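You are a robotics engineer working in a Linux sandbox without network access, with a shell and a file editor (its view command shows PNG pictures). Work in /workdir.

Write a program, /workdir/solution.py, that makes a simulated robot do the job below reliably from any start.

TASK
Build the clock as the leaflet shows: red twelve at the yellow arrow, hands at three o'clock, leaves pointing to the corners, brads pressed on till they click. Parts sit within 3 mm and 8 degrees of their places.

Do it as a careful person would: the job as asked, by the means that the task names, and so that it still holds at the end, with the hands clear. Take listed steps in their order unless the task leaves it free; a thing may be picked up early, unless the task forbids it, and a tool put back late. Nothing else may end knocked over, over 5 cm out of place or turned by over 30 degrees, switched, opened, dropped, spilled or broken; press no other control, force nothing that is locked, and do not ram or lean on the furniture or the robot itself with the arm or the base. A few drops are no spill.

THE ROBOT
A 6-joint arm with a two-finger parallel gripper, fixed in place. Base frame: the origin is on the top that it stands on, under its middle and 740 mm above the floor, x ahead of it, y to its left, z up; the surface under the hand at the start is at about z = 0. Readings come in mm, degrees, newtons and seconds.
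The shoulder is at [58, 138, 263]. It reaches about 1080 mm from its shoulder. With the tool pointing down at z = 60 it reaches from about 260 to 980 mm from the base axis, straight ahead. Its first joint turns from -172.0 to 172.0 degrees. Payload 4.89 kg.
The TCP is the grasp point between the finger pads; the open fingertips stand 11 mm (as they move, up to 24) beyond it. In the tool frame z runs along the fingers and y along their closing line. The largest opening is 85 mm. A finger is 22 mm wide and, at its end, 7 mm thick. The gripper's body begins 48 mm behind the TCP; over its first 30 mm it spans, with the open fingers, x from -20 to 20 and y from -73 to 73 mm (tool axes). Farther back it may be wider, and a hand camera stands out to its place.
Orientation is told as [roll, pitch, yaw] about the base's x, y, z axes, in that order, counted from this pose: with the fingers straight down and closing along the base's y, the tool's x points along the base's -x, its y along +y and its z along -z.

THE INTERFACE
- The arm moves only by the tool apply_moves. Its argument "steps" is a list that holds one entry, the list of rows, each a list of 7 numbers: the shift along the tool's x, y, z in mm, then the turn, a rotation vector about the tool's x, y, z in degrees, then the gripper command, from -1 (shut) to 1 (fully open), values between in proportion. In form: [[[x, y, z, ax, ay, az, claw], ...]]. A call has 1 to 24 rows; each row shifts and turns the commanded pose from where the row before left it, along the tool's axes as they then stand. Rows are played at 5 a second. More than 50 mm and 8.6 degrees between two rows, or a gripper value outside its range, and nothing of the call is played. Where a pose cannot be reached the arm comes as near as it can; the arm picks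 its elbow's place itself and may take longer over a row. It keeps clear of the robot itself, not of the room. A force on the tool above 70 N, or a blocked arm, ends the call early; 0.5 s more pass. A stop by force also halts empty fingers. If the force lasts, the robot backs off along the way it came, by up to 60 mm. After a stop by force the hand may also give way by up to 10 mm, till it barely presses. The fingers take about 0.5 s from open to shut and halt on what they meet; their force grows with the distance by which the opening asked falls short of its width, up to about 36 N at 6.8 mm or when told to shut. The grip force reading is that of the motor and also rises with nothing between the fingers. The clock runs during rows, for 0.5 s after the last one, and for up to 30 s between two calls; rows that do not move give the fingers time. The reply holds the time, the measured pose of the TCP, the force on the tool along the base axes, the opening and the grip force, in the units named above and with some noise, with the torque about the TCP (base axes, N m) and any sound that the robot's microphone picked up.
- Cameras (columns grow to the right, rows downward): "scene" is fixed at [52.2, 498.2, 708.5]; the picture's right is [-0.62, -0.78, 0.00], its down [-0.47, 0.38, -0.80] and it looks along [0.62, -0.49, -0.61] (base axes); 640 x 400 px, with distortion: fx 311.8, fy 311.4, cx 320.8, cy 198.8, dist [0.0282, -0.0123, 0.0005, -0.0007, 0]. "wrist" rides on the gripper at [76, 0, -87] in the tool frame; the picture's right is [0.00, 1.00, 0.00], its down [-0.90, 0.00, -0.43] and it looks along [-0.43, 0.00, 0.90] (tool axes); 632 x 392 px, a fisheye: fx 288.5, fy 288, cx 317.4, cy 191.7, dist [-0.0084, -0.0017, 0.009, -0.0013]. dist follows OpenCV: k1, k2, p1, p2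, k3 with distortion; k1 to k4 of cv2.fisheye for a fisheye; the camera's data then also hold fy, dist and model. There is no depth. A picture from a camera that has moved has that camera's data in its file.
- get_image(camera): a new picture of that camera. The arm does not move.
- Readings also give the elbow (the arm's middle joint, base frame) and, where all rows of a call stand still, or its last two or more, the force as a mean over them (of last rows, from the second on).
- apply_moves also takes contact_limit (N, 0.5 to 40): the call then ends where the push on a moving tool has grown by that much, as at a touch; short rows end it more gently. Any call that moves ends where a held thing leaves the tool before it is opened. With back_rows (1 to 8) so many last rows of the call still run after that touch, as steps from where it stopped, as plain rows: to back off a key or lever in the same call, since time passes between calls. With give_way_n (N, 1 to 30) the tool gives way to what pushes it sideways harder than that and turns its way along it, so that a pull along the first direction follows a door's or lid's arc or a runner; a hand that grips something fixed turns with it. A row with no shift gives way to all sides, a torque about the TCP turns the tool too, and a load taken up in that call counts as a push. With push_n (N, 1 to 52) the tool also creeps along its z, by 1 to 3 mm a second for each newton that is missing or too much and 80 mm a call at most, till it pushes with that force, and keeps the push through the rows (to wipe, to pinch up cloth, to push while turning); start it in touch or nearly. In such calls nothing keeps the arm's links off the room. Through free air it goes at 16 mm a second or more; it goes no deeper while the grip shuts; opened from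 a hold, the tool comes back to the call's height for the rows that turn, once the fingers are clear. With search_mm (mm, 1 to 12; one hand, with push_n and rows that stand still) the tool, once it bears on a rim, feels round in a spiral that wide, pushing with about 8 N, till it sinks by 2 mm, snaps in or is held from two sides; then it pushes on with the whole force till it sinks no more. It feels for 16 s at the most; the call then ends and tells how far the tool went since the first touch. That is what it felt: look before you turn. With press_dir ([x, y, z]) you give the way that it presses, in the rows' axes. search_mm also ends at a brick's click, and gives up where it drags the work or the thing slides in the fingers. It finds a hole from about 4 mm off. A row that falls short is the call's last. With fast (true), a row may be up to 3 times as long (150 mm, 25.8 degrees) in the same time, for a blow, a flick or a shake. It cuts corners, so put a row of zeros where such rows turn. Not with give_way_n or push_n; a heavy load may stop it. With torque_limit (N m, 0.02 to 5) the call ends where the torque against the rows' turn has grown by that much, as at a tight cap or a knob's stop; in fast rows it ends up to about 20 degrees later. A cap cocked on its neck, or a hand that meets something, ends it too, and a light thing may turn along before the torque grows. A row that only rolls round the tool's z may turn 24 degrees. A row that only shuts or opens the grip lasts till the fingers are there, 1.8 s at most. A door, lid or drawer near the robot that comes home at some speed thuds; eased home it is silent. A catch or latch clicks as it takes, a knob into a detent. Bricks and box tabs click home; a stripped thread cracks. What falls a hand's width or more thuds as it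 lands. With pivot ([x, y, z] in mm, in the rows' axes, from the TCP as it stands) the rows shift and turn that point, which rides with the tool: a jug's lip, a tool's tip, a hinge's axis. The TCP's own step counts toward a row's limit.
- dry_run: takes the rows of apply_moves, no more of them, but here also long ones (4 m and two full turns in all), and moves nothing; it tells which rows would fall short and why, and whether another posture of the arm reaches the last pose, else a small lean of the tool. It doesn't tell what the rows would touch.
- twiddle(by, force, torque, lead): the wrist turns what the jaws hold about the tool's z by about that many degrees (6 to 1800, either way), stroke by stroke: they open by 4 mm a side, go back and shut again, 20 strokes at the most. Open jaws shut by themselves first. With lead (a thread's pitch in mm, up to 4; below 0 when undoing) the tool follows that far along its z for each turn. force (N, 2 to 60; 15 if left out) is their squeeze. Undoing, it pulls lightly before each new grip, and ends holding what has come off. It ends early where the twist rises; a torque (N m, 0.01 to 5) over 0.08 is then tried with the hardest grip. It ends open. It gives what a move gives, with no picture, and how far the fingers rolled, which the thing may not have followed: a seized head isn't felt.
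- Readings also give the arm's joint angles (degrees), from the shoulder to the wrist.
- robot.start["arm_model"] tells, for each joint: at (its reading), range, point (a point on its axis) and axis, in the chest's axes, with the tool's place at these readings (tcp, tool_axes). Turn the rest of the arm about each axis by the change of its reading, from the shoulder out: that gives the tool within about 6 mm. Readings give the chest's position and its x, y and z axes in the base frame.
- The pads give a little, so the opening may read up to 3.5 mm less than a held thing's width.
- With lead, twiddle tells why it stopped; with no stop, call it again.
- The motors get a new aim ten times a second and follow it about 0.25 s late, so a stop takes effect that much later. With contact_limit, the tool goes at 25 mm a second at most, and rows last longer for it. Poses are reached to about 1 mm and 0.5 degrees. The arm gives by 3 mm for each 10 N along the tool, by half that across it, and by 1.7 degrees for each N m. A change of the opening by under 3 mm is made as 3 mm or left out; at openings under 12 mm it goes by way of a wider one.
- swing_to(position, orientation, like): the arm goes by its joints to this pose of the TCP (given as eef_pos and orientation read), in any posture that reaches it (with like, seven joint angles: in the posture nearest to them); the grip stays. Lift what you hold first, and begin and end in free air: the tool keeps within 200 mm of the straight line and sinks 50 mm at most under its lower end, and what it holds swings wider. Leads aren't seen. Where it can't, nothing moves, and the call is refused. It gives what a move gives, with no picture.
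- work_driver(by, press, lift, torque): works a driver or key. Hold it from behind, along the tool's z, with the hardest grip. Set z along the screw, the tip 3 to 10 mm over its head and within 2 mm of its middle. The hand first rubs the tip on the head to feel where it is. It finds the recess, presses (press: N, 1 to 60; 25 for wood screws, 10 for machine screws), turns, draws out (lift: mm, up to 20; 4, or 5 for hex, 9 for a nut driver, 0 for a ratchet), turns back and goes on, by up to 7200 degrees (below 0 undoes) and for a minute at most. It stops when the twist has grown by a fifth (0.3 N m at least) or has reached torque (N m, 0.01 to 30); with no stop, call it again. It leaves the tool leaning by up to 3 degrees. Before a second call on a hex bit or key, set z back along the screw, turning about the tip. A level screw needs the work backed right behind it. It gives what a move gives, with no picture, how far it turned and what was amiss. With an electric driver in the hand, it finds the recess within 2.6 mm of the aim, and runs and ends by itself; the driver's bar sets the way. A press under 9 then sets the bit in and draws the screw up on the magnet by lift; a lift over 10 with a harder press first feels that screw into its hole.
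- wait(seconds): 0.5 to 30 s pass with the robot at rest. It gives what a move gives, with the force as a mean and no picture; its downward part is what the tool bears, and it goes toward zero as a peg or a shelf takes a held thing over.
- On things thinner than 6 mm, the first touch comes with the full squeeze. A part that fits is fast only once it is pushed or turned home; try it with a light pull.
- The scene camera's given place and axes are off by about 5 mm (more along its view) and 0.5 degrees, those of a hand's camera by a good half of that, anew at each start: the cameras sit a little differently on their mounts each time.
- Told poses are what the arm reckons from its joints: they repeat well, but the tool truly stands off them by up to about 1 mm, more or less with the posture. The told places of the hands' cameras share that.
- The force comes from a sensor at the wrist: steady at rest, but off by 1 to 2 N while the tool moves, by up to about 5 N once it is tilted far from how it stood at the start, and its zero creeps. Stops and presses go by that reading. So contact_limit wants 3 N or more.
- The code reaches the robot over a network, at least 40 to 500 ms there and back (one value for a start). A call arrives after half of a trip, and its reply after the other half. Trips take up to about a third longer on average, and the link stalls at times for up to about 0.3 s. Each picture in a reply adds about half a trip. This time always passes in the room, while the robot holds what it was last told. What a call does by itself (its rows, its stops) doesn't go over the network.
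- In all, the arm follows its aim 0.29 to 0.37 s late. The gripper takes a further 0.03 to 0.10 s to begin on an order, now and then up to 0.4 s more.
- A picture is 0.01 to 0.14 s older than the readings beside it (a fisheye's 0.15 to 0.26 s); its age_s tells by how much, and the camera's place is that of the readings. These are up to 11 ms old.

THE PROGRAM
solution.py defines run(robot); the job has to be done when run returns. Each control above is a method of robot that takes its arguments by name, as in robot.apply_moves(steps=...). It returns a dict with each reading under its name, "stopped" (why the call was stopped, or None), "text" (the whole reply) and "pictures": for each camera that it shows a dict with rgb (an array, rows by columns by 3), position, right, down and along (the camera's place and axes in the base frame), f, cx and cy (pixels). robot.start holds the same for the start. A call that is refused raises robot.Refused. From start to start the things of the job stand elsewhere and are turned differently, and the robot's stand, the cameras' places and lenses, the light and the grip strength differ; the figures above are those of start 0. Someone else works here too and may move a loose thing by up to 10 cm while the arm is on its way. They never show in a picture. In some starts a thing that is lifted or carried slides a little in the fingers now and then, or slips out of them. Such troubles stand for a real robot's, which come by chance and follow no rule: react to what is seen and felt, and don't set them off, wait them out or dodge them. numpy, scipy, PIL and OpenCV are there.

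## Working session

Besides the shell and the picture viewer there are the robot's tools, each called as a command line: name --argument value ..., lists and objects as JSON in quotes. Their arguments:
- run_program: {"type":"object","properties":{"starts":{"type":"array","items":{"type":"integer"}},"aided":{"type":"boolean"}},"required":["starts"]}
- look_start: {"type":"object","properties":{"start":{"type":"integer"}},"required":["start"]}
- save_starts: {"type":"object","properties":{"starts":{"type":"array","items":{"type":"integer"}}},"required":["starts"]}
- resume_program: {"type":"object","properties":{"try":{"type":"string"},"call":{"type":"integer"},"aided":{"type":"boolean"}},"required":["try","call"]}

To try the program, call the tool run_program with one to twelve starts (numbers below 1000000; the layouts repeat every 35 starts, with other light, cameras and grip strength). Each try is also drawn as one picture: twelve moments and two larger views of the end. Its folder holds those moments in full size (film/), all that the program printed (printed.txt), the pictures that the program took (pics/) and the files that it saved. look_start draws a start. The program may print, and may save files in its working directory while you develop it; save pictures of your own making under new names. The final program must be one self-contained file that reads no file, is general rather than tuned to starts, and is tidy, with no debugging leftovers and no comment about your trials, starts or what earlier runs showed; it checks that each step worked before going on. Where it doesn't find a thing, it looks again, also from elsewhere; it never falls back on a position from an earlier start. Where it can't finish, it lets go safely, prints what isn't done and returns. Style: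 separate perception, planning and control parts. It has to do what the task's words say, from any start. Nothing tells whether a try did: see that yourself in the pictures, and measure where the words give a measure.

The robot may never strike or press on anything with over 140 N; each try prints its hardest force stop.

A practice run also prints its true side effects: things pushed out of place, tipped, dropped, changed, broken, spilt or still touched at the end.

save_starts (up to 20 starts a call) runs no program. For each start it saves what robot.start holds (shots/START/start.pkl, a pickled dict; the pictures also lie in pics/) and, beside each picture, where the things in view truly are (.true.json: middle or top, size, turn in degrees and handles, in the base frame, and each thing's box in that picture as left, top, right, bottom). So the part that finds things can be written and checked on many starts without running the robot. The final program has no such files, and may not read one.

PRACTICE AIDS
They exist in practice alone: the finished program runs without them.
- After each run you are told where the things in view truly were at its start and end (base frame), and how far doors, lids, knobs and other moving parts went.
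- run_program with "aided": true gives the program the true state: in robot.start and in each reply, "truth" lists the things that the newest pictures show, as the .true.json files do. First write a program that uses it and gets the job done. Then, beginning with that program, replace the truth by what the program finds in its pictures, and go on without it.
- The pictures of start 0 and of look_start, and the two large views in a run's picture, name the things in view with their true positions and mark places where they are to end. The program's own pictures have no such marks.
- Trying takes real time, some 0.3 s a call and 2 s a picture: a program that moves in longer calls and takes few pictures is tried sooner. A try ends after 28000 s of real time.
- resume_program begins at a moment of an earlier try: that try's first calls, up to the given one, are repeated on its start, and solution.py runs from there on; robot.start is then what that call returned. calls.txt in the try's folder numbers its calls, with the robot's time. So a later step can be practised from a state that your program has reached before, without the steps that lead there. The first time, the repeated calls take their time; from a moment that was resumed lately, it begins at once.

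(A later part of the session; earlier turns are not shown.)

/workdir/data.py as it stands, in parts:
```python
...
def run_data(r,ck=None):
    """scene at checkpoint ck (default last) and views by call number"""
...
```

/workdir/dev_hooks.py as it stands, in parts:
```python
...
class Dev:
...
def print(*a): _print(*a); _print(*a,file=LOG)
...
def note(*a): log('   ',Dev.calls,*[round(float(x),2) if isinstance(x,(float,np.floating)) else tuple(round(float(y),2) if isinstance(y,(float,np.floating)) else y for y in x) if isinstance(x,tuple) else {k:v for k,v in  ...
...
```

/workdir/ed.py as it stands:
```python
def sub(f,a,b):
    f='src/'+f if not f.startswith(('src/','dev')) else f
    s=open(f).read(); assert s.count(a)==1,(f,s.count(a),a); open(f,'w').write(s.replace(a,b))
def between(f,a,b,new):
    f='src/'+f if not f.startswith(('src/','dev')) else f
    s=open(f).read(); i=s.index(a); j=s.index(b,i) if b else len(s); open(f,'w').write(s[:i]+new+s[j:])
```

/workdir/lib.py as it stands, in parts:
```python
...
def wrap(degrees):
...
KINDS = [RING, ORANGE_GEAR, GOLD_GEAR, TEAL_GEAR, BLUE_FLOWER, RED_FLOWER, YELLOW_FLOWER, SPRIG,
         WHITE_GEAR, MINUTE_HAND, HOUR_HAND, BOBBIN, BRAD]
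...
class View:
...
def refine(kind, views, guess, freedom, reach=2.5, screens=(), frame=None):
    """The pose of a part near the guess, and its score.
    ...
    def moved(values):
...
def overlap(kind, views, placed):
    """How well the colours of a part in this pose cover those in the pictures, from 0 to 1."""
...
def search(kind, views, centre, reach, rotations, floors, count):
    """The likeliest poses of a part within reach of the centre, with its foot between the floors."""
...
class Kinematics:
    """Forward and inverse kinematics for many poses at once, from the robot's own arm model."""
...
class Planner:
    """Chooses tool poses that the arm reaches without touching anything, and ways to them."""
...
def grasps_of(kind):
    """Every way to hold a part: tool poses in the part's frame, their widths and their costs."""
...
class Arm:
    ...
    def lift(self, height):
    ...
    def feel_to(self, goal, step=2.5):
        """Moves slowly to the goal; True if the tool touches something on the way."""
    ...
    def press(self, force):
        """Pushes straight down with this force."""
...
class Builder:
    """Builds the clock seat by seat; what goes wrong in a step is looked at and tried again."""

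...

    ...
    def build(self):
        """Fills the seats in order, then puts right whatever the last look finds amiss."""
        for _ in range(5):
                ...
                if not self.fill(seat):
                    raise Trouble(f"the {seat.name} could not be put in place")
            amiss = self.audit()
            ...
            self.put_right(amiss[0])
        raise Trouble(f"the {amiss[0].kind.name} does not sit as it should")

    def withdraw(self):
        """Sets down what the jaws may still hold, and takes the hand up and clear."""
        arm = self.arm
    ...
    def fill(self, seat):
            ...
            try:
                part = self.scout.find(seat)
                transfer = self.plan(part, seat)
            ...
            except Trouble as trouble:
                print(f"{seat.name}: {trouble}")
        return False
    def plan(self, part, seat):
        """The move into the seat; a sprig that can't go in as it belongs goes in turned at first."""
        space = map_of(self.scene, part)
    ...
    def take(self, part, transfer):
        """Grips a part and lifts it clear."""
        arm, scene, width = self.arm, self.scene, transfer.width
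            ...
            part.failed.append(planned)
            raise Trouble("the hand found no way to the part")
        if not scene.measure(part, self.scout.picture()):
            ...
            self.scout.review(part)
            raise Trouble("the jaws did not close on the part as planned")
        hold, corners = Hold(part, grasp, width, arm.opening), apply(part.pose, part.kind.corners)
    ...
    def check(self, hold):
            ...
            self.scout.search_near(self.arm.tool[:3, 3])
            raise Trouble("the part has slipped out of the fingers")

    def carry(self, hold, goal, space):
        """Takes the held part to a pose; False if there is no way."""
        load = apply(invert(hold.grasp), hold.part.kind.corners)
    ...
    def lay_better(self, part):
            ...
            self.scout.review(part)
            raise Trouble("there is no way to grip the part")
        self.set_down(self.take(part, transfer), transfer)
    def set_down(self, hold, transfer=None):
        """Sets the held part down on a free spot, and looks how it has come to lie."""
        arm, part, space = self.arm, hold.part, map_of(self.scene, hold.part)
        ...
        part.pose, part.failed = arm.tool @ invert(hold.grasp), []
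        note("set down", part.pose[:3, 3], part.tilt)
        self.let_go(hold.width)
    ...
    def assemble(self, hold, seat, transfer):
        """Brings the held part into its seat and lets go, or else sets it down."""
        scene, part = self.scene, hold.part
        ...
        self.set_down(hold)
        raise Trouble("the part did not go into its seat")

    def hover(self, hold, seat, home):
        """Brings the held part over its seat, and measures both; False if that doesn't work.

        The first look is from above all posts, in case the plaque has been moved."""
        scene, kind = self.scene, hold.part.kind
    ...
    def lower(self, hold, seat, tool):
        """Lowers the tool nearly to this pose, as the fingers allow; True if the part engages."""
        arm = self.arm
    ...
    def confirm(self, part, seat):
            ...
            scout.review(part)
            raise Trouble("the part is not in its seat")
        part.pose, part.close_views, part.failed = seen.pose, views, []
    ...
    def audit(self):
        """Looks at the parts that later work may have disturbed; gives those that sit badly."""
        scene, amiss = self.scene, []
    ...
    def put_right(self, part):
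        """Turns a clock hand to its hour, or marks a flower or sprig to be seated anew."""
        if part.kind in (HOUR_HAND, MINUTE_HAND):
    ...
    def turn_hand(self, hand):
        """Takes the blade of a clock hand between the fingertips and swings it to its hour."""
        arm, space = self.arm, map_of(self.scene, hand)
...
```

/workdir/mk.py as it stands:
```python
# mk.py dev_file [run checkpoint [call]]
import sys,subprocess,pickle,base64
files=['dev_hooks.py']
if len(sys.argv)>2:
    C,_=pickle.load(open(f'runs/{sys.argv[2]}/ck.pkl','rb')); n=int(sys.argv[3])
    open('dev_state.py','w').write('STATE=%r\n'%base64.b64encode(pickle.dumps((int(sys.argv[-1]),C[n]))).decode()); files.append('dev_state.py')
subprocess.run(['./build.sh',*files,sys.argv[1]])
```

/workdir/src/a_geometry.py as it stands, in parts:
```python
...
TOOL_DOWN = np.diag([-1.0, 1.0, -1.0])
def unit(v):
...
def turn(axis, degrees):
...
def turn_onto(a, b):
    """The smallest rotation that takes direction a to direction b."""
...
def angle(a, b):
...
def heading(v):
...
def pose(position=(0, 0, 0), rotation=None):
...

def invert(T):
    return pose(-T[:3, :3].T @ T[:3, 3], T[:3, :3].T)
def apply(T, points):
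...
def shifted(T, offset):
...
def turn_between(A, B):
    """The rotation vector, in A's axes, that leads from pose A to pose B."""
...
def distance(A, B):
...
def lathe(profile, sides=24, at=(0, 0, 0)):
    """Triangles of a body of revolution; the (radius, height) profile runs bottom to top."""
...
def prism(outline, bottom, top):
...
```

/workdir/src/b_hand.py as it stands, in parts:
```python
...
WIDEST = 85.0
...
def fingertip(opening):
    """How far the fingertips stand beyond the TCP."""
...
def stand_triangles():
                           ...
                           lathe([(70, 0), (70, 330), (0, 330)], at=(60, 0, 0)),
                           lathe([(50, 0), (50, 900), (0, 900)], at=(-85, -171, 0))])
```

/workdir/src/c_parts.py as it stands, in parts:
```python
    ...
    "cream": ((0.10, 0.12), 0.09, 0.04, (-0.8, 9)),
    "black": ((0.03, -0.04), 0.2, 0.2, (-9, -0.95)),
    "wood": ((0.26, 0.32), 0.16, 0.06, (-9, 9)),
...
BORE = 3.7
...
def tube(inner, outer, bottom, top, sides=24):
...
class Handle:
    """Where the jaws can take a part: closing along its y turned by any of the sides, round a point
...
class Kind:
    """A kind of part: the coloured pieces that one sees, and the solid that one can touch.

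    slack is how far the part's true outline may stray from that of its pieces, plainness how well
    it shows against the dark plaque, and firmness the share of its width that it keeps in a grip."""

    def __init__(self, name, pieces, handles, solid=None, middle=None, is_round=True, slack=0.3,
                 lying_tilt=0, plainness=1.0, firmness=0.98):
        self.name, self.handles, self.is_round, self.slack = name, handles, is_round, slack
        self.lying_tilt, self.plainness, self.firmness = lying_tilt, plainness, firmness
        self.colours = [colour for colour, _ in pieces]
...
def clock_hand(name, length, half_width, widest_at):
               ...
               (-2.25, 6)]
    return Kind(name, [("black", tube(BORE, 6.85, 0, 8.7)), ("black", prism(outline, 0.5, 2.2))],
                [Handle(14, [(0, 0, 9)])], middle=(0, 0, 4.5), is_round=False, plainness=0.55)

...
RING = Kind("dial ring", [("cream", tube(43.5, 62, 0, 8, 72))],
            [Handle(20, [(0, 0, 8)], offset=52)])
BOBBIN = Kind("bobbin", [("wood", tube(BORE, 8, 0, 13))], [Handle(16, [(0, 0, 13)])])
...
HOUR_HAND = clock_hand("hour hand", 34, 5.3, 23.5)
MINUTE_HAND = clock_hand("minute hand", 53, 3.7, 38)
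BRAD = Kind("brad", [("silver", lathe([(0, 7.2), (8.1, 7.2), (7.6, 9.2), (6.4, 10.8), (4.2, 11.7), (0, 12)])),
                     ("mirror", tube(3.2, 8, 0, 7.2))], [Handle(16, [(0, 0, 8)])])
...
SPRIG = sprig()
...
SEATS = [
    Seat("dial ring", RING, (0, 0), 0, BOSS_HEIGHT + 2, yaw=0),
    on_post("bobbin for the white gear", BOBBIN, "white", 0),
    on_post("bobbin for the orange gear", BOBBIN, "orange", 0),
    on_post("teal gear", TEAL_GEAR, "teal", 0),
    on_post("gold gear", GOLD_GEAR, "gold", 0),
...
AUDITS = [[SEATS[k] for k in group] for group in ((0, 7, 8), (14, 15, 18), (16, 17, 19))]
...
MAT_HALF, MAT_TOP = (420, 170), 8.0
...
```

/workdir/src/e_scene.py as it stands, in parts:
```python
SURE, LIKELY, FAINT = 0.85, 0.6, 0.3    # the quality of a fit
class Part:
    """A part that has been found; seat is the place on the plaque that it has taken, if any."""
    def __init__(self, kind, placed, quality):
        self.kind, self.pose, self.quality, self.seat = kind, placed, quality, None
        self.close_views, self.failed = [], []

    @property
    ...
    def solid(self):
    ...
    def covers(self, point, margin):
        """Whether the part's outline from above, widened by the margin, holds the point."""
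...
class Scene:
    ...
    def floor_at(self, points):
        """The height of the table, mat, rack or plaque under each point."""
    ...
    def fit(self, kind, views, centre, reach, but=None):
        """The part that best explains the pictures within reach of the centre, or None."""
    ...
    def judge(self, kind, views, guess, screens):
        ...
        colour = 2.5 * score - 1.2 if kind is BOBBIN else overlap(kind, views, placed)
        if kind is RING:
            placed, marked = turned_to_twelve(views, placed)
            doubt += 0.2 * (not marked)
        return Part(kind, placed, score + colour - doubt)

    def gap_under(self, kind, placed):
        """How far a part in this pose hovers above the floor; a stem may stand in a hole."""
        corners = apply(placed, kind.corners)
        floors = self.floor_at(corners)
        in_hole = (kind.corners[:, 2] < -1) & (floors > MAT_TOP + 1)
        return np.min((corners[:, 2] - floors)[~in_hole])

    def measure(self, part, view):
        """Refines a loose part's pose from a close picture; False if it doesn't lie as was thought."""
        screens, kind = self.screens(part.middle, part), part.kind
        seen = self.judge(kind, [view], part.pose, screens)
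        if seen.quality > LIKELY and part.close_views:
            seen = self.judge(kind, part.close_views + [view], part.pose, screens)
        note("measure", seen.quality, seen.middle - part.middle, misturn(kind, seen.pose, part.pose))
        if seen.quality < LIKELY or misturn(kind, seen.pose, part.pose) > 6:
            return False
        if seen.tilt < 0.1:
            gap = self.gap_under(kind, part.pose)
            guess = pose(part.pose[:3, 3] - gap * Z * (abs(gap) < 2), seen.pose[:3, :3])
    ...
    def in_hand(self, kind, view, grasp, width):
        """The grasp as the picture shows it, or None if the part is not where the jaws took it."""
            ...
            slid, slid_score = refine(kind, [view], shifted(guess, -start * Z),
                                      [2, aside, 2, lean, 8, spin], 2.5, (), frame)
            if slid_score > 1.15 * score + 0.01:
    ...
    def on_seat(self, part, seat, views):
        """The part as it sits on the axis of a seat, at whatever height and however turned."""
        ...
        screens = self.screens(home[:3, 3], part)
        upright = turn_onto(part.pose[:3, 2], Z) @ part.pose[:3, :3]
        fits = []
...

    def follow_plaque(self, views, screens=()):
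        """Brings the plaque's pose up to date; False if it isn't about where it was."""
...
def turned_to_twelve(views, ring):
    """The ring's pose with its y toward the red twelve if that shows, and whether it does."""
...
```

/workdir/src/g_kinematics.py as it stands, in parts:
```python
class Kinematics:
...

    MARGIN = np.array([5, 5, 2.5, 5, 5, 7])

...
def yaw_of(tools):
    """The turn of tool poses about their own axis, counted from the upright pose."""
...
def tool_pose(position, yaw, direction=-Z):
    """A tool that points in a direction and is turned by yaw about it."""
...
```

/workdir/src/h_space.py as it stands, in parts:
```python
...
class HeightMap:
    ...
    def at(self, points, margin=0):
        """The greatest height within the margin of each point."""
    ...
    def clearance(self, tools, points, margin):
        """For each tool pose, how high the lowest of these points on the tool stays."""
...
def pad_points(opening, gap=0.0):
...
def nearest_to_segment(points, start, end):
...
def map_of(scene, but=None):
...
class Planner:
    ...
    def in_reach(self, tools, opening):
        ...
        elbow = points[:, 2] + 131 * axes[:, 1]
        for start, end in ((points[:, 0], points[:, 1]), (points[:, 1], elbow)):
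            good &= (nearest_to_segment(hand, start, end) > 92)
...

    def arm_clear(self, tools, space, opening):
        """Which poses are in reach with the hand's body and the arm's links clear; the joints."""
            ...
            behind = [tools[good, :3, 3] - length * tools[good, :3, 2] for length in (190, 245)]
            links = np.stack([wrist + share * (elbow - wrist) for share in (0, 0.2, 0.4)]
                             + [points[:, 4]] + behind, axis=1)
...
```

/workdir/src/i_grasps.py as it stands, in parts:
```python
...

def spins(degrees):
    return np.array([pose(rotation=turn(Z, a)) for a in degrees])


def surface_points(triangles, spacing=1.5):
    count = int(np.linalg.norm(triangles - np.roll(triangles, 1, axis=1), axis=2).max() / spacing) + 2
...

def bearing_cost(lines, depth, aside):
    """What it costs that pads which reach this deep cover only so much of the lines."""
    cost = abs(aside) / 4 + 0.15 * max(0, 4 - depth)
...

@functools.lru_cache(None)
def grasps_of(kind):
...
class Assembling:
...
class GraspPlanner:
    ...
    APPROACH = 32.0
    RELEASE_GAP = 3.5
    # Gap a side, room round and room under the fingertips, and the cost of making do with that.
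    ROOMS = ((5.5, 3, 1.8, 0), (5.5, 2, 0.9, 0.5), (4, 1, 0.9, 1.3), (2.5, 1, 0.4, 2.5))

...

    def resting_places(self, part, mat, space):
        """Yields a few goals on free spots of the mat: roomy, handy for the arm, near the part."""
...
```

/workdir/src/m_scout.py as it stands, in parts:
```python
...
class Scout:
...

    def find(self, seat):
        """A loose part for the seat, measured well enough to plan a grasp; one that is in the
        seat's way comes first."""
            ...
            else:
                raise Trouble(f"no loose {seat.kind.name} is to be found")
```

```bash
cd /workdir && cp -r src src_v24 && cat > t.py <<'E'
from ed import *
# --- parts
sub('c_parts.py','"black": ((0.03, -0.04), 0.2, 0.2, (-9, -0.95)),','"black": ((0.06, 0.06), 0.35, 0.2, (-9, -0.8)),')
sub('c_parts.py','''    slack is how far the part's true outline may stray from that of its pieces, plainness how well
    it shows against the dark plaque, and firmness the share of its width that it keeps in a grip."""''','''    slack is how far the part's true outline may stray from that of its pieces, lying_tilt its tilt
    when it lies loose, and firmness the share of its width that it keeps in a grip."""''')
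sub('c_parts.py','lying_tilt=0, plainness=1.0, firmness=0.98','lying_tilt=0, firmness=0.98')
sub('c_parts.py','self.lying_tilt, self.plainness, self.firmness = lying_tilt, plainness, firmness','self.lying_tilt, self.firmness = lying_tilt, firmness')
sub('c_parts.py','''    return Kind(name, [("black", tube(BORE, 6.85, 0, 8.7)), ("black", prism(outline, 0.5, 2.2))],
                [Handle(14, [(0, 0, 9)])], middle=(0, 0, 4.5), is_round=False, plainness=0.55)''','''    blade_in_sight = Handle(14, [(0, 0, 9)], (255, 270, 285))
    return Kind(name, [("black", tube(BORE, 6.85, 0, 8.7)), ("black", prism(outline, 0.5, 2.2))],
                [blade_in_sight, Handle(14, [(0, 0, 9)], awkward=2)], middle=(0, 0, 4.5),
                is_round=False)''')
sub('c_parts.py','BOSS_HEIGHT + 2, yaw=0','BOSS_HEIGHT + 3, yaw=0')
# --- reach
sub('b_hand.py','lathe([(50, 0), (50, 900), (0, 900)], at=(-85, -171, 0))','lathe([(52, 0), (52, 900), (0, 900)], at=(-100, -165, 0))')
sub('g_kinematics.py','[5, 5, 2.5, 5, 5, 7]','[5, 5, 4.8, 5, 5, 7]')
between('h_space.py','        for start, end in ((points[:, 0], points[:, 1]), (points[:, 1], elbow)):','    def arm_clear','''        for start, end, room in ((points[:, 0], points[:, 1], 143), (points[:, 1], elbow, 135)):
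            good &= nearest_to_segment(hand, start, end) > 90
            good &= nearest_to_segment(wrist, start, end) > room
        return good, joints, points

''')
sub('h_space.py','for share in (0, 0.2, 0.4)]','for share in np.linspace(0, 1, 6)]')
# --- grasps
between('i_grasps.py','def bearing_cost','@functools','''def bearing_cost(lines, across, depth, aside):
    """What it costs that pads which reach this deep cover only so much of the lines.

    They have to reach past a line, in the direction across it, or a round part is squeezed out."""
    cost, past = abs(aside) / 4 + 0.15 * max(0, 4 - depth), 2.6 * np.abs(across)
    for line in lines:
        length = 0.5 * len(line)
        covered = 0.5 * np.sum((line[:, 2] + past[2] < depth - 0.3)
                               & (np.abs(line[:, 0] - aside) + past[0] < 11))
        if covered < min(3.9, 0.6 * length) or depth > len(lines[0]) / 4 + 5:
            return np.inf
        cost += 0.5 * max(0, min(0.85 * length, 9) - covered)
    return cost


''')
sub('i_grasps.py','bearing_cost(lines, depth, aside)\n                if','bearing_cost(lines, level[0, :3], depth, aside)\n                if')
between('i_grasps.py','    def resting_places',None,'''    def spot_costs(self, spots, part, space):
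        """How cramped and how unhandy for the arm these spots on the mat's level are for a part."""
        room = sum(0.5 * (space.at(spots, round(part.kind.radius) + extra) < spots[:, 2] + 1)
                   for extra in range(6, 70, 12))
        reach = np.linalg.norm((spots - self.planner.kinematics.points[0])[:, :2], axis=1)
        return ((reach - 540) / 190) ** 2 - room, room > 0

    def resting_places(self, part, mat, space):
        """Yields a few goals on free spots of the mat: roomy, handy for the arm, near the part."""
        grid = np.array(list(itertools.product(range(-400, 401, 16), range(-150, 151, 15), [0])))
        spots = apply(mat, grid[(np.abs(grid[:, :2]) + part.kind.radius + 10 < MAT_HALF).all(axis=1)])
        costs, free = self.spot_costs(spots, part, space)
        costs = np.where(free, costs + np.linalg.norm(spots - part.middle, axis=1) / 300, np.inf)
        for _ in range(3):
            spot = spots[costs.argmin()]
            if np.isfinite(costs.min()):
                yield Resting(part.kind, spot)
            costs[np.linalg.norm(spots - spot, axis=1) < 70] = np.inf

    def shoves(self, part, space, space_without):
        """Yields the tool's first and last pose for pushing a part aside with the shut fingertips."""
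        corners = apply(part.pose, part.kind.corners)
        foot = np.array([*part.middle[:2], corners[:, 2].min()])
        ways = spins(range(0, 360, 15))[:, :3, 0]
        costs = self.spot_costs(foot + self.SHOVE * ways + MAT_TOP * Z, part, space_without)[0]
        for way in ways[np.argsort(costs)]:
            steps = np.linspace(0.2, 1, 9)[:, None] * self.SHOVE * way
            if (space_without.at(corners + steps[:, None]) > corners[:, 2] + 2).any():
                continue
            aside, rear = np.cross(Z, way), np.min((corners - foot) @ way)
            for lean, side, back in itertools.product((0 * way, way, aside, -aside, -way), (90, -90),
                                                      (11, 18, 26)):
                start = tool_pose(foot + (rear - back) * way, heading(way) + side,
                                  0.4 * lean - Z) @ pose(-fingertip(0) * Z)
                path = np.array([shifted(start, step) for step in np.linspace(0, steps[-1] + back * way, 12)])
                lack = 1.5 - min(space.clearance(path[:1], pad_points(0), 2)[0],
                                 space_without.clearance(path, pad_points(0), 2).min())
                path[:, 2, 3] += lack
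                if lack < 7 and self.workable(path[[0, -1]], space_without, 0).all():
                    yield path[0], path[-1]
                    break
''')
sub('i_grasps.py','    RELEASE_GAP = 3.5\n','    RELEASE_GAP = 3.5\n    SHOVE = 36.0\n')
# --- scene
sub('e_scene.py','        self.close_views, self.failed = [], []\n','        self.close_views, self.failed, self.troubles, self.doubted = [], [], 0, False\n')
sub('e_scene.py','[2, aside, 2, lean, 8, spin], 2.5, (), frame)','[0, aside, 2, lean, 8, spin], 2.5, (), frame)')
between('e_scene.py','        upright = turn_onto(part.pose[:3, 2], Z)','        if kind is RING:\n            placed, score = refine(kind, views, placed, [2, 2, 2, 3','''
        def fitted(rotation):
            guesses = [pose(home[:3, 3] + height * Z, rotation)
                       for height in np.arange(0, seat.entry + 3, 3)]
            fits = [refine(kind, views, guess, [0.4, 0.4, 2, 0, 0, 0 if kind.is_round else 8], 1.6,
                           screens, pose(guess[:3, 3])) for guess in guesses]
            return [Part(kind, placed, score + overlap(kind, views, placed)) for placed, score in fits]

        fits = fitted(turn_onto(part.pose[:3, 2], Z) @ part.pose[:3, :3])
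        if not kind.is_round and len(views) > 1 and max(fit.quality for fit in fits) < SURE:
            foot = home[2, 3] + kind.corners[:, 2].min()
            for guess in search(kind, views, home[:3, 3], 10, spins(range(0, 360, 6))[:, :3, :3],
                                (foot, foot), 2):
                fits += fitted(guess[:3, :3])
        seen = max(fits, key=lambda fit: fit.quality)
''')
between('e_scene.py','        if kind is RING:\n            placed, score = refine(kind, views, placed, [2, 2, 2, 3','    def follow_plaque','''        if kind is RING:
            placed, score = refine(kind, views, seen.pose, [2, 2, 2, 3, 3, 0], 4, screens)
            seen = Part(kind, turned_to_twelve(views, placed)[0], score + overlap(kind, views, placed))
        note("on seat", seen.quality, (seen.pose - home)[:3, 3], turn_between(home, seen.pose))
        return seen

    def is_home(self, part, seat):
        """Whether the part is all the way down in the seat, however it is turned there."""
        off = (part.pose - self.plaque @ seat.pose)[:3, 3]
        if part.kind is BOBBIN and part.tilt > 90:
            off += 2 * apply(pose(rotation=part.pose[:3, :3]), BOBBIN.middle)
        tilt = min(part.tilt, 180 - part.tilt) if part.kind is BOBBIN else part.tilt
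        return (np.linalg.norm(off[:2]) < 2.2 and tilt < 4
                and -3 < off[2] < (1.6 if part.kind is RING else 2.4))

    def askew(self, part, seat):
        """By how much a part in a seat is turned from the way that it has to point."""
        return 0.0 if seat.any_turn else turn_between(self.plaque @ seat.pose, part.pose)[2]

    def sits(self, part, seat):
        return self.is_home(part, seat) and abs(self.askew(part, seat)) < 4.5

''')
sub('i_grasps.py','''def spins(degrees):
    return np.array([pose(rotation=turn(Z, a)) for a in degrees])


''','')
sub('a_geometry.py','def invert(T):','''def spins(degrees):
    return np.array([pose(rotation=turn(Z, a)) for a in degrees])


def invert(T):''')
# --- scout
between('m_scout.py','    def find(self, seat):',None,'''    def find(self, kind):
        """A loose part of this kind, measured well enough to plan a grasp, or None."""
        scene, surveys = self.scene, list(self.SURVEYS)
        while True:
            loose = [part for part in scene.parts if part.kind is kind and part.seat is None]
            if loose:
                part = min(loose, key=lambda part: (
                    part.troubles // 2, -scene.floor_at(part.middle)[0] // 1, part.tilt))
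                if part.close_views or (part.tilt < 0.1 and kind is not SPRIG) or self.inspect(part):
                    return part
                self.search_near(part.middle)
            elif surveys:
                self.gather(self.survey(surveys.pop(0)))
            else:
                return None
''')
E
python3 t.py && cat > src/n_builder.py <<'E'
# ======================================================================================
# The job: taking each part to its seat, and checking it there.
# ======================================================================================

def first(options):
    return next(iter(options), None)


class Hold:
    """A part in the jaws: the tool's pose in its frame, its width there, and the opening under
    which the jaws can no longer have it as they took it."""

    def __init__(self, part, grasp, width, least):
        self.part, self.grasp, self.width, self.least = part, grasp, width, least


class Builder:
    """Builds the clock seat by seat; what goes wrong in a step is looked at and tried again."""

    TRIES = 16
    PRESSES = (15, 28, 40, 52)
    BACK = pose(-GraspPlanner.APPROACH * Z)
    CLOCK_HANDS = (HOUR_HAND, MINUTE_HAND)

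    def __init__(self, scout):
        self.scout, self.arm, self.scene = scout, scout.arm, scout.scene
        self.grasps, self.hold = GraspPlanner(scout.planner), None

    def vacant(self):
        return [seat for seat in SEATS if all(part.seat is not seat for part in self.scene.parts)]

    def build(self):
        """Fills the seats in order, then puts right whatever the last look finds amiss."""
        for _ in range(5):
            for seat in self.vacant():
                self.fill(seat)
            amiss = self.audit()
            if not amiss:
                return
            self.put_right(amiss[0])
        raise Trouble(f"the {amiss[0].kind.name} does not sit as it should")

    def withdraw(self):
        """Sets down what the jaws may still hold, and takes the hand up and clear."""
        arm = self.arm
        if self.hold is not None:
            with contextlib.suppress(Trouble):
                self.set_down(self.hold)
        arm.lift(max(0, 120 - arm.tool[2, 3]))
        arm.set_opening(WIDEST)

    def fill(self, seat):
        """Puts a part into the seat, trying again in other ways if that doesn't work."""
        for _ in range(self.TRIES):
            part = self.scout.find(seat.kind)
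            if part is None:
                raise Trouble(f"no loose {seat.kind.name} is to be found")
            try:
                if self.put_in(part, seat):
                    part.seat = seat
                    return
            except Trouble as trouble:
                part.troubles += 1
                print(f"{seat.name}: {trouble}")
        raise Trouble(f"the {seat.name} could not be put in place")

    def put_in(self, part, seat):
        """Takes the part to its seat, or a step toward that; True once it sits there."""
        scene, clicks = self.scene, self.arm.clicks
        if not scene.sits(part, seat):
            transfer = self.plan(part, seat) if len(part.failed) < 3 else None
            if transfer is None:
                self.rearrange(part)
                return False
            self.assemble(self.take(part, transfer), seat, transfer)
        self.confirm(part, seat)
        for _ in range(2):
            if part.kind in self.CLOCK_HANDS and scene.is_home(part, seat) and not scene.sits(part, seat):
                self.turn_hand(part, seat)
                self.confirm(part, seat)
        if part.kind is BRAD and scene.sits(part, seat) and self.arm.clicks == clicks:
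            self.snap(part)
        return scene.sits(part, seat)

    def plan(self, part, seat):
        """The move into the seat; a sprig that can't go in as it belongs goes in turned at first."""
        space = map_of(self.scene, part)
        for swing in (0, 45, 90) if part.kind is SPRIG else (0,):
            transfer = first(self.grasps.transfers(part, Assembling(seat, self.scene.plaque, swing), space))
            if transfer is not None:
                return transfer
        return None

    # ---- taking, carrying and setting down --------------------------------------------

    def take(self, part, transfer):
        """Grips a part and lifts it clear."""
        arm, scene, width = self.arm, self.scene, transfer.width
        space, planned = map_of(scene), part.pose @ transfer.grasp
        note("take", part.kind.name, part.pose[:3, 3], part.tilt, "w", width, transfer.gap, "tilt", angle(planned[:3, 2], -Z), angle((transfer.goal @ transfer.grasp)[:3, 2], -Z), "tip", apply(transfer.grasp, fingertip(width) * Z), "short", transfer.short)
        self.scout.set_opening(width + 2 * transfer.gap, space)
        if not self.scout.travel(planned @ self.BACK, space):
            part.failed.append(planned)
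            raise Trouble("the hand found no way to the part")
        part.doubted = not (scene.measure(part, self.scout.picture()) or part.doubted)
        if part.doubted:
            self.scout.review(part)
            raise Trouble("the part does not seem to lie as it did")
        tool = part.pose @ transfer.grasp
        note("measured", tool[:3, 3] - planned[:3, 3], turn_between(planned, tool), truth(part.kind, part.pose))
        arrived = arm.reach(tool, 5, contact_limit=4) or distance(arm.tool, tool) < 1.5
        grasp = transfer.grasp @ pose(apply(invert(tool), arm.tool[:3, 3]) * (1, 0, 1))
        squeezed = part.kind.firmness * width
        asked = squeezed - 8 if squeezed > 22 else 0
        gripped = arrived and arm.set_opening(asked) and max(squeezed - 6, asked + 2) < arm.opening < width + 2
        note("grip", arm.opening, apply(invert(tool), arm.tool[:3, 3]))
        if not gripped:
            part.failed.append(planned)
            self.let_go(width if arrived else arm.opening - 2 * GraspPlanner.RELEASE_GAP)
            self.scout.review(part)
            raise Trouble("the jaws did not close on the part as planned")
        hold = self.hold = Hold(part, grasp, width, max(arm.opening - 4.5, asked + 1))
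        corners = apply(part.pose, part.kind.corners)
        arm.lift(10 + max(0, map_of(scene, part).at(corners, 3).max() - corners[:, 2].min()))
        part.close_views = []
        self.check(hold)
        return hold

    def check(self, hold):
        """If the part has left the jaws, looks for it."""
        if self.arm.opening < hold.least:
            self.scene.parts.remove(hold.part)
            self.hold = None
            self.scout.search_near(self.arm.tool[:3, 3])
            raise Trouble("the part has slipped out of the fingers")

    def carry(self, hold, goal, space):
        """Takes the held part to a pose; False if there is no way."""
        load = apply(invert(hold.grasp), hold.part.kind.corners)
        arrived = self.scout.travel(goal @ hold.grasp, space, 9, load)
        self.check(hold)
        return arrived

    def let_go(self, width):
        self.hold = None
        self.arm.set_opening(width + 2 * GraspPlanner.RELEASE_GAP)
        self.arm.move([self.arm.tool @ self.BACK], 12)

    def set_down(self, hold, transfer=None):
        """Sets the held part down on a free spot, and looks how it has come to lie."""
        arm, part, space = self.arm, hold.part, map_of(self.scene, hold.part)
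        others = (other for goal in self.grasps.resting_places(part, self.scene.mat, space)
                  for other in self.grasps.deliveries(hold.grasp, hold.width, goal, space))
        for transfer in itertools.chain(filter(None, [transfer]), others):
            if self.carry(hold, shifted(transfer.goal, (transfer.short + 16) * Z), space):
                arm.feel_to(shifted(arm.tool, -(16 if transfer.short else 19) * Z))
                break
        else:
            arm.feel_to(shifted(arm.tool, -arm.tool[2, 3] * Z), 4)
        part.pose, part.failed = arm.tool @ invert(hold.grasp), []
        note("set down", part.pose[:3, 3], part.tilt)
        self.let_go(hold.width)
        self.scout.review(part)

    def rearrange(self, part):
        """Gets a part that can't go straight to its seat to lie better: sets it down elsewhere,
        more nearly upright, or clears its neighbours away, or else pushes one of them aside."""
        crowd = sorted((other for other in self.scene.parts if other.seat is None
                        and other.covers(part.middle, part.kind.radius + 25)),
                       key=lambda other: distance(other.pose, part.pose))
        for move in (self.lay_better, self.shove):
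            for other in crowd:
                if move(other):
                    return
        part.failed = []
        self.scout.review(part)
        raise Trouble("there is no way to grip the part")

    def lay_better(self, part):
        """Moves a part to a free spot of the mat; False if there is no grasp for that."""
        space = map_of(self.scene, part)
        transfer = len(part.failed) < 5 and first(
            transfer for goal in self.grasps.resting_places(part, self.scene.mat, space)
            for transfer in self.grasps.transfers(part, goal, space))
        if transfer:
            self.set_down(self.take(part, transfer), transfer)
        return bool(transfer)

    def shove(self, part):
        """Pushes a part to a handier spot with the shut fingertips; False if there is no room."""
        arm, space = self.arm, map_of(self.scene)
        for start, end in itertools.islice(self.grasps.shoves(part, space, map_of(self.scene, part)), 4):
            self.scout.set_opening(0, space)
            if self.scout.travel(start @ self.BACK, space) and arm.reach(start, 5, contact_limit=4):
                arm.feel_to(end, 4)
                note("shove", start[:3, 3], end[:3, 3], arm.tool[:3, 3])
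                way = unit((end - start)[:3, 3])
                part.pose = shifted(part.pose, max(0, GraspPlanner.SHOVE - distance(arm.tool, end)) * way)
                part.failed = []
                arm.move([shifted(arm.tool, -4 * way), shifted(arm.tool, 30 * Z - 4 * way)], 12)
                self.scout.review(part)
                return True
        return False

    # ---- seating -----------------------------------------------------------------------

    def assemble(self, hold, seat, transfer):
        """Brings the held part into its seat and lets go, or else sets it down."""
        scene, part = self.scene, hold.part
        home = invert(scene.plaque) @ transfer.goal
        for aside in (0, 0, 1.8, -1.8):
            if not self.hover(hold, seat, home):
                break
            tool = scene.plaque @ home @ hold.grasp
            engaged = self.lower(hold, seat, shifted(tool, aside * unit(tool[:3, 0] * (1, 1, 0))))
            if engaged or self.arm.opening < hold.least:
                part.pose = scene.plaque @ home
                return self.let_go(hold.width)
            self.arm.lift(8)
        self.set_down(hold)
        raise Trouble("the part did not go into its seat")

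    def hover(self, hold, seat, home):
        """Brings the held part over its seat, and measures both; False if that doesn't work.

        The first look is from above all posts, in case the plaque has been moved."""
        scene, kind = self.scene, hold.part.kind
        heights = [seat.entry + 10]
        if distance(self.arm.tool, scene.plaque @ home @ hold.grasp) > seat.entry + 20:
            heights.insert(0, max(heights[0], 62 - seat.pose[2, 3]))
        for height in heights:
            for _ in range(3):
                if not self.carry(hold, shifted(scene.plaque @ home, height * Z), map_of(scene, hold.part)):
                    return False
                view = self.scout.picture()
                if scene.follow_plaque([view], [apply(view.tool @ invert(hold.grasp), kind.solid)]):
                    break
                self.scout.find_plaque_again()
            else:
                return False
        note("before", truth(kind, view.tool @ invert(hold.grasp), view.tool))
        grasp = scene.in_hand(kind, view, hold.grasp, hold.width)
        hold.grasp = hold.grasp if grasp is None else grasp
        note("after ", truth(kind, view.tool @ invert(hold.grasp), view.tool))
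        return grasp is not None

    def lower(self, hold, seat, tool):
        """Lowers the tool nearly to this pose, as the fingers allow; True if the part engages."""
        arm = self.arm
        low = max(1.6, self.grasps.shortfalls(tool[None], hold.width, map_of(self.scene, hold.part))[0])
        arm.reach(shifted(tool, (seat.entry + 4) * Z), 5, contact_limit=4)
        note("above", (arm.tool - tool)[:2, 3])
        arm.feel_to(shifted(arm.tool, (tool[2, 3] + low - arm.tool[2, 3]) * Z))
        note("height", arm.tool[2, 3] - tool[2, 3], low)
        return arm.tool[2, 3] - tool[2, 3] < np.clip(low + 2, seat.entry - 7, seat.entry - 2.5)

    def confirm(self, part, seat):
        """Measures a part that should be in its seat; if it isn't there, looks for it."""
        scene, scout = self.scene, self.scout
        views = [scout.picture()]
        scene.follow_plaque(views, [part.solid])
        seen = scene.on_seat(part, seat, views)
        if seen.quality < SURE or not scene.sits(seen, seat):
            views = scout.look_round(part.middle, 135 + part.kind.radius / 2)
            seen = scene.on_seat(part, seat, views)
        note("seated", truth(part.kind, seen.pose), truth(part.kind, scene.plaque @ seat.pose))
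        if seen.quality < LIKELY:
            scout.review(part)
            raise Trouble("the part is not in its seat")
        part.pose, part.close_views, part.failed = seen.pose, views, []

    def snap(self, brad):
        """Presses a brad with the shut fingertips, harder and harder, until it clicks."""
        arm, space, clicks = self.arm, map_of(self.scene), self.arm.clicks
        top = np.array([*brad.pose[:2, 3], brad.solid[..., 2].max()])
        self.scout.set_opening(0, space)
        for swing in (0, 45, -45, 90, -90):
            tool = tool_pose(top + fingertip(0) * Z, yaw_of(arm.tool) + swing)
            if self.grasps.workable(tool[None], space, 0)[0] and self.scout.travel(shifted(tool, 10 * Z), space, 5):
                arm.feel_to(shifted(tool, -3 * Z))
                for force in self.PRESSES:
                    if arm.clicks == clicks:
                        arm.press(force)
                        note("press", force, arm.tool[2, 3] - tool[2, 3])
                arm.lift(30)
                break
        if arm.clicks == clicks:
            raise Trouble("the brad did not click")

    # ---- the last look -----------------------------------------------------------------

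    def audit(self):
        """Looks at the parts that later work may have disturbed; gives those that sit badly."""
        scene, amiss = self.scene, []
        for seats in AUDITS:
            middle = np.mean([(scene.plaque @ seat.pose)[:3, 3] for seat in seats], axis=0)
            views = self.scout.look_round(middle, 165)
            scene.follow_plaque(views)
            for part in [part for part in scene.parts if part.seat in seats]:
                seen = scene.on_seat(part, part.seat, views)
                note("audit", part.seat.name, truth(part.kind, seen.pose))
                if seen.quality > LIKELY and scene.sits(seen, part.seat):
                    part.pose = seen.pose
                else:
                    amiss.append(part)
        return amiss

    def put_right(self, part):
        """Turns a clock hand to its hour, or marks a flower or sprig to be seated anew."""
        if part.kind in self.CLOCK_HANDS:
            part.pose = self.scene.on_seat(part, part.seat, self.scout.look_round(part.middle, 150)).pose
            self.turn_hand(part, part.seat)
        elif part.kind.has_stem:
            part.seat = None
            self.scout.review(part)

    def turn_hand(self, hand, seat):
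        """Takes the blade of a clock hand between the fingertips and swings it to its hour."""
        arm, space = self.arm, map_of(self.scene, hand)
        home, askew = self.scene.plaque @ seat.pose, self.scene.askew(hand, seat)
        along = max(26, hand.kind.corners[:, 1].max() - 15)
        for side in (0, 180):
            grasp = pose((0, along, fingertip(8) - 1), turn(Z, 90 + side) @ TOOL_DOWN)
            arc = home @ spins(np.linspace(askew, 0, 2 + int(abs(askew) / 6))) @ grasp
            self.scout.set_opening(24, space)
            if self.grasps.workable(arc, space, 24).all() and self.scout.travel(arc[0] @ self.BACK, space):
                if arm.reach(arc[0], 5, contact_limit=4):
                    arm.set_opening(15)
                    arm.move(arc, 4, contact_limit=6)
                    arm.reach(arc[-1])
                    arm.set_opening(4)
                    note("turned", askew, arm.opening, apply(invert(arc[-1]), arm.tool[:3, 3]))
                hand.pose = home
                return self.let_go(14)
E
sed -i '1s/^/import contextlib\n/' src/a_geometry.py
python3 - <<'E'
import json
print(json.load(open('/workdir/shots/1/pics/000_scene.true.json'))['things'][2])
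print(json.load(open('/workdir/shots/1/pics/000_scene.true.json'))['things'][-1])
E
```

```text
{'name': 'short hour hand', 'centre': [565.0, 218.0, 13.0], 'size': [14.0, 41.0, 9.0], 'yaw': -45.0, 'tilt': 0, 'foot_top_z': [8.0, 17.0], 'box': [294, 324, 309, 335]}
{'name': 'green leaf sprig', 'centre': [160.0, -299.0, 14.0], 'size': [34.0, 44.0, 28.0], 'yaw': -65.0, 'tilt': 90, 'foot_top_z': [-11.0, 40.0], 'box': [472, 219, 481, 232]}
```

```bash
cd /workdir && cat > t.py <<'E'
from ed import *
sub('m_scout.py','''    def find(self, kind):
        """A loose part of this kind, measured well enough to plan a grasp, or None."""
        scene, surveys = self.scene, list(self.SURVEYS)
''','''    def find(self, seat):
        """A loose part for the seat, measured well enough to plan a grasp, or None.

        One that is in the seat's way comes first, and one that has given trouble last."""
        scene, kind, surveys = self.scene, seat.kind, list(self.SURVEYS)
        place = (scene.plaque @ seat.pose)[:3, 3]
''')
sub('m_scout.py','''                    part.troubles // 2, -scene.floor_at(part.middle)[0] // 1, part.tilt))''','''                    not part.covers(place, 20), part.troubles // 2,
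                    -scene.floor_at(part.middle)[0], part.tilt))''')
sub('n_builder.py','self.scout.find(seat.kind)','self.scout.find(seat)')
E
python3 t.py; cat >> dev_hooks.py <<'E'
TN={'dial ring':'cream','hour hand':'short','minute hand':'long','bobbin':'wooden','brad':'silver','leaf sprig':'green'}
def truth(kind,placed,tool=None):
    if not Dev.truth: return ''
    w=kind.name.split(); c=apply(placed,(kind.corners.min(0)+kind.corners.max(0))/2)
    T=[t for t in Dev.truth if t['name'].split()[0]==TN.get(kind.name,w[0])]
    if not T: return 'T:none'
    t=min(T,key=lambda t:np.linalg.norm(t['centre']-c)); d=t['centre']-c
    if tool is not None: d=d@tool[:3,:3]
    return 'T:%s yaw%+.1f tilt %d/%.0f'%(d.round(1),0 if kind.is_round and kind is not RING else wrap(t['yaw']-heading(placed[:3,0])),t['tilt'],angle(placed[:3,2],Z))
E
python3 mk.py dev_run.py && cat > t.py <<'E'
import lib; lib.note=lambda *a:None
from data import *
for k in KINDS: t0=time.time(); g=grasps_of(k); print(k.name,len(g[0]),g[2].min(),round(time.time()-t0,1),end=' | ')
S,V=run_data('024_start1')
P=Planner(Kinematics(V.C[max(V.C)]['start'])); G=GraspPlanner(P)
for part in [p for p in S.parts if p.kind is SPRIG]:
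  space=map_of(S,part); t0=time.time()
  print(first(G.transfers(part,Assembling(SEATS[18],S.plaque),space)),time.time()-t0)
  tr=first(t for r in G.resting_places(part,S.mat,space) for t in G.transfers(part,r,space)); print(tr and (part.pose@tr.grasp),time.time()-t0)
  for a,b in itertools.islice(G.shoves(part,map_of(S),space),3): print(a[:3,3],a[:3,2],b[:3,3])
  print(time.time()-t0)
E
python3 t.py
```

```text
dial ring 9696 0.0 0.9 | orange gear 35400 0.6249999999999999 0.6 | gold gear 35400 0.6249999999999999 0.3 | teal gear 35400 0.6249999999999999 0.3 | blue flower 73296 0.0 0.2 | red flower 73296 0.0 0.3 | yellow flower 73296 0.0 0.7 | leaf sprig 24818 0.075 4.9 | white gear 35400 0.6249999999999999 0.3 | minute hand 23552 0.0 0.7 | hour hand 21332 0.0 0.8 | bobbin 82032 0.0 0.2 | brad 50832 0.0 0.2 | <lib.Transfer object at 0x7fad3b0016a0> 0.27898120880126953
[[   0.87   -0.32   -0.39  183.86]
 [  -0.29   -0.95    0.13 -196.23]
 [  -0.41    0.     -0.91   51.14]
 [   0.      0.      0.      1.  ]] 0.6249856948852539
0.6777358055114746
None 0.06531548500061035
[[   0.88    0.46    0.08  144.  ]
 [   0.46   -0.89    0.04 -303.89]
 [   0.09   -0.     -1.     27.36]
 [   0.      0.      0.      1.  ]] 0.38095688819885254
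[ 139.53 -282.13   26.38] [-0.26  0.26 -0.93] [ 172.76 -315.36   26.38]
[ 135.76 -286.04   26.38] [-0.32  0.19 -0.93] [ 176.46 -309.54   26.38]
[ 177.65 -305.43   28.87] [ 0.    0.37 -0.93] [ 130.65 -305.43   28.87]
2.9262070655822754
```

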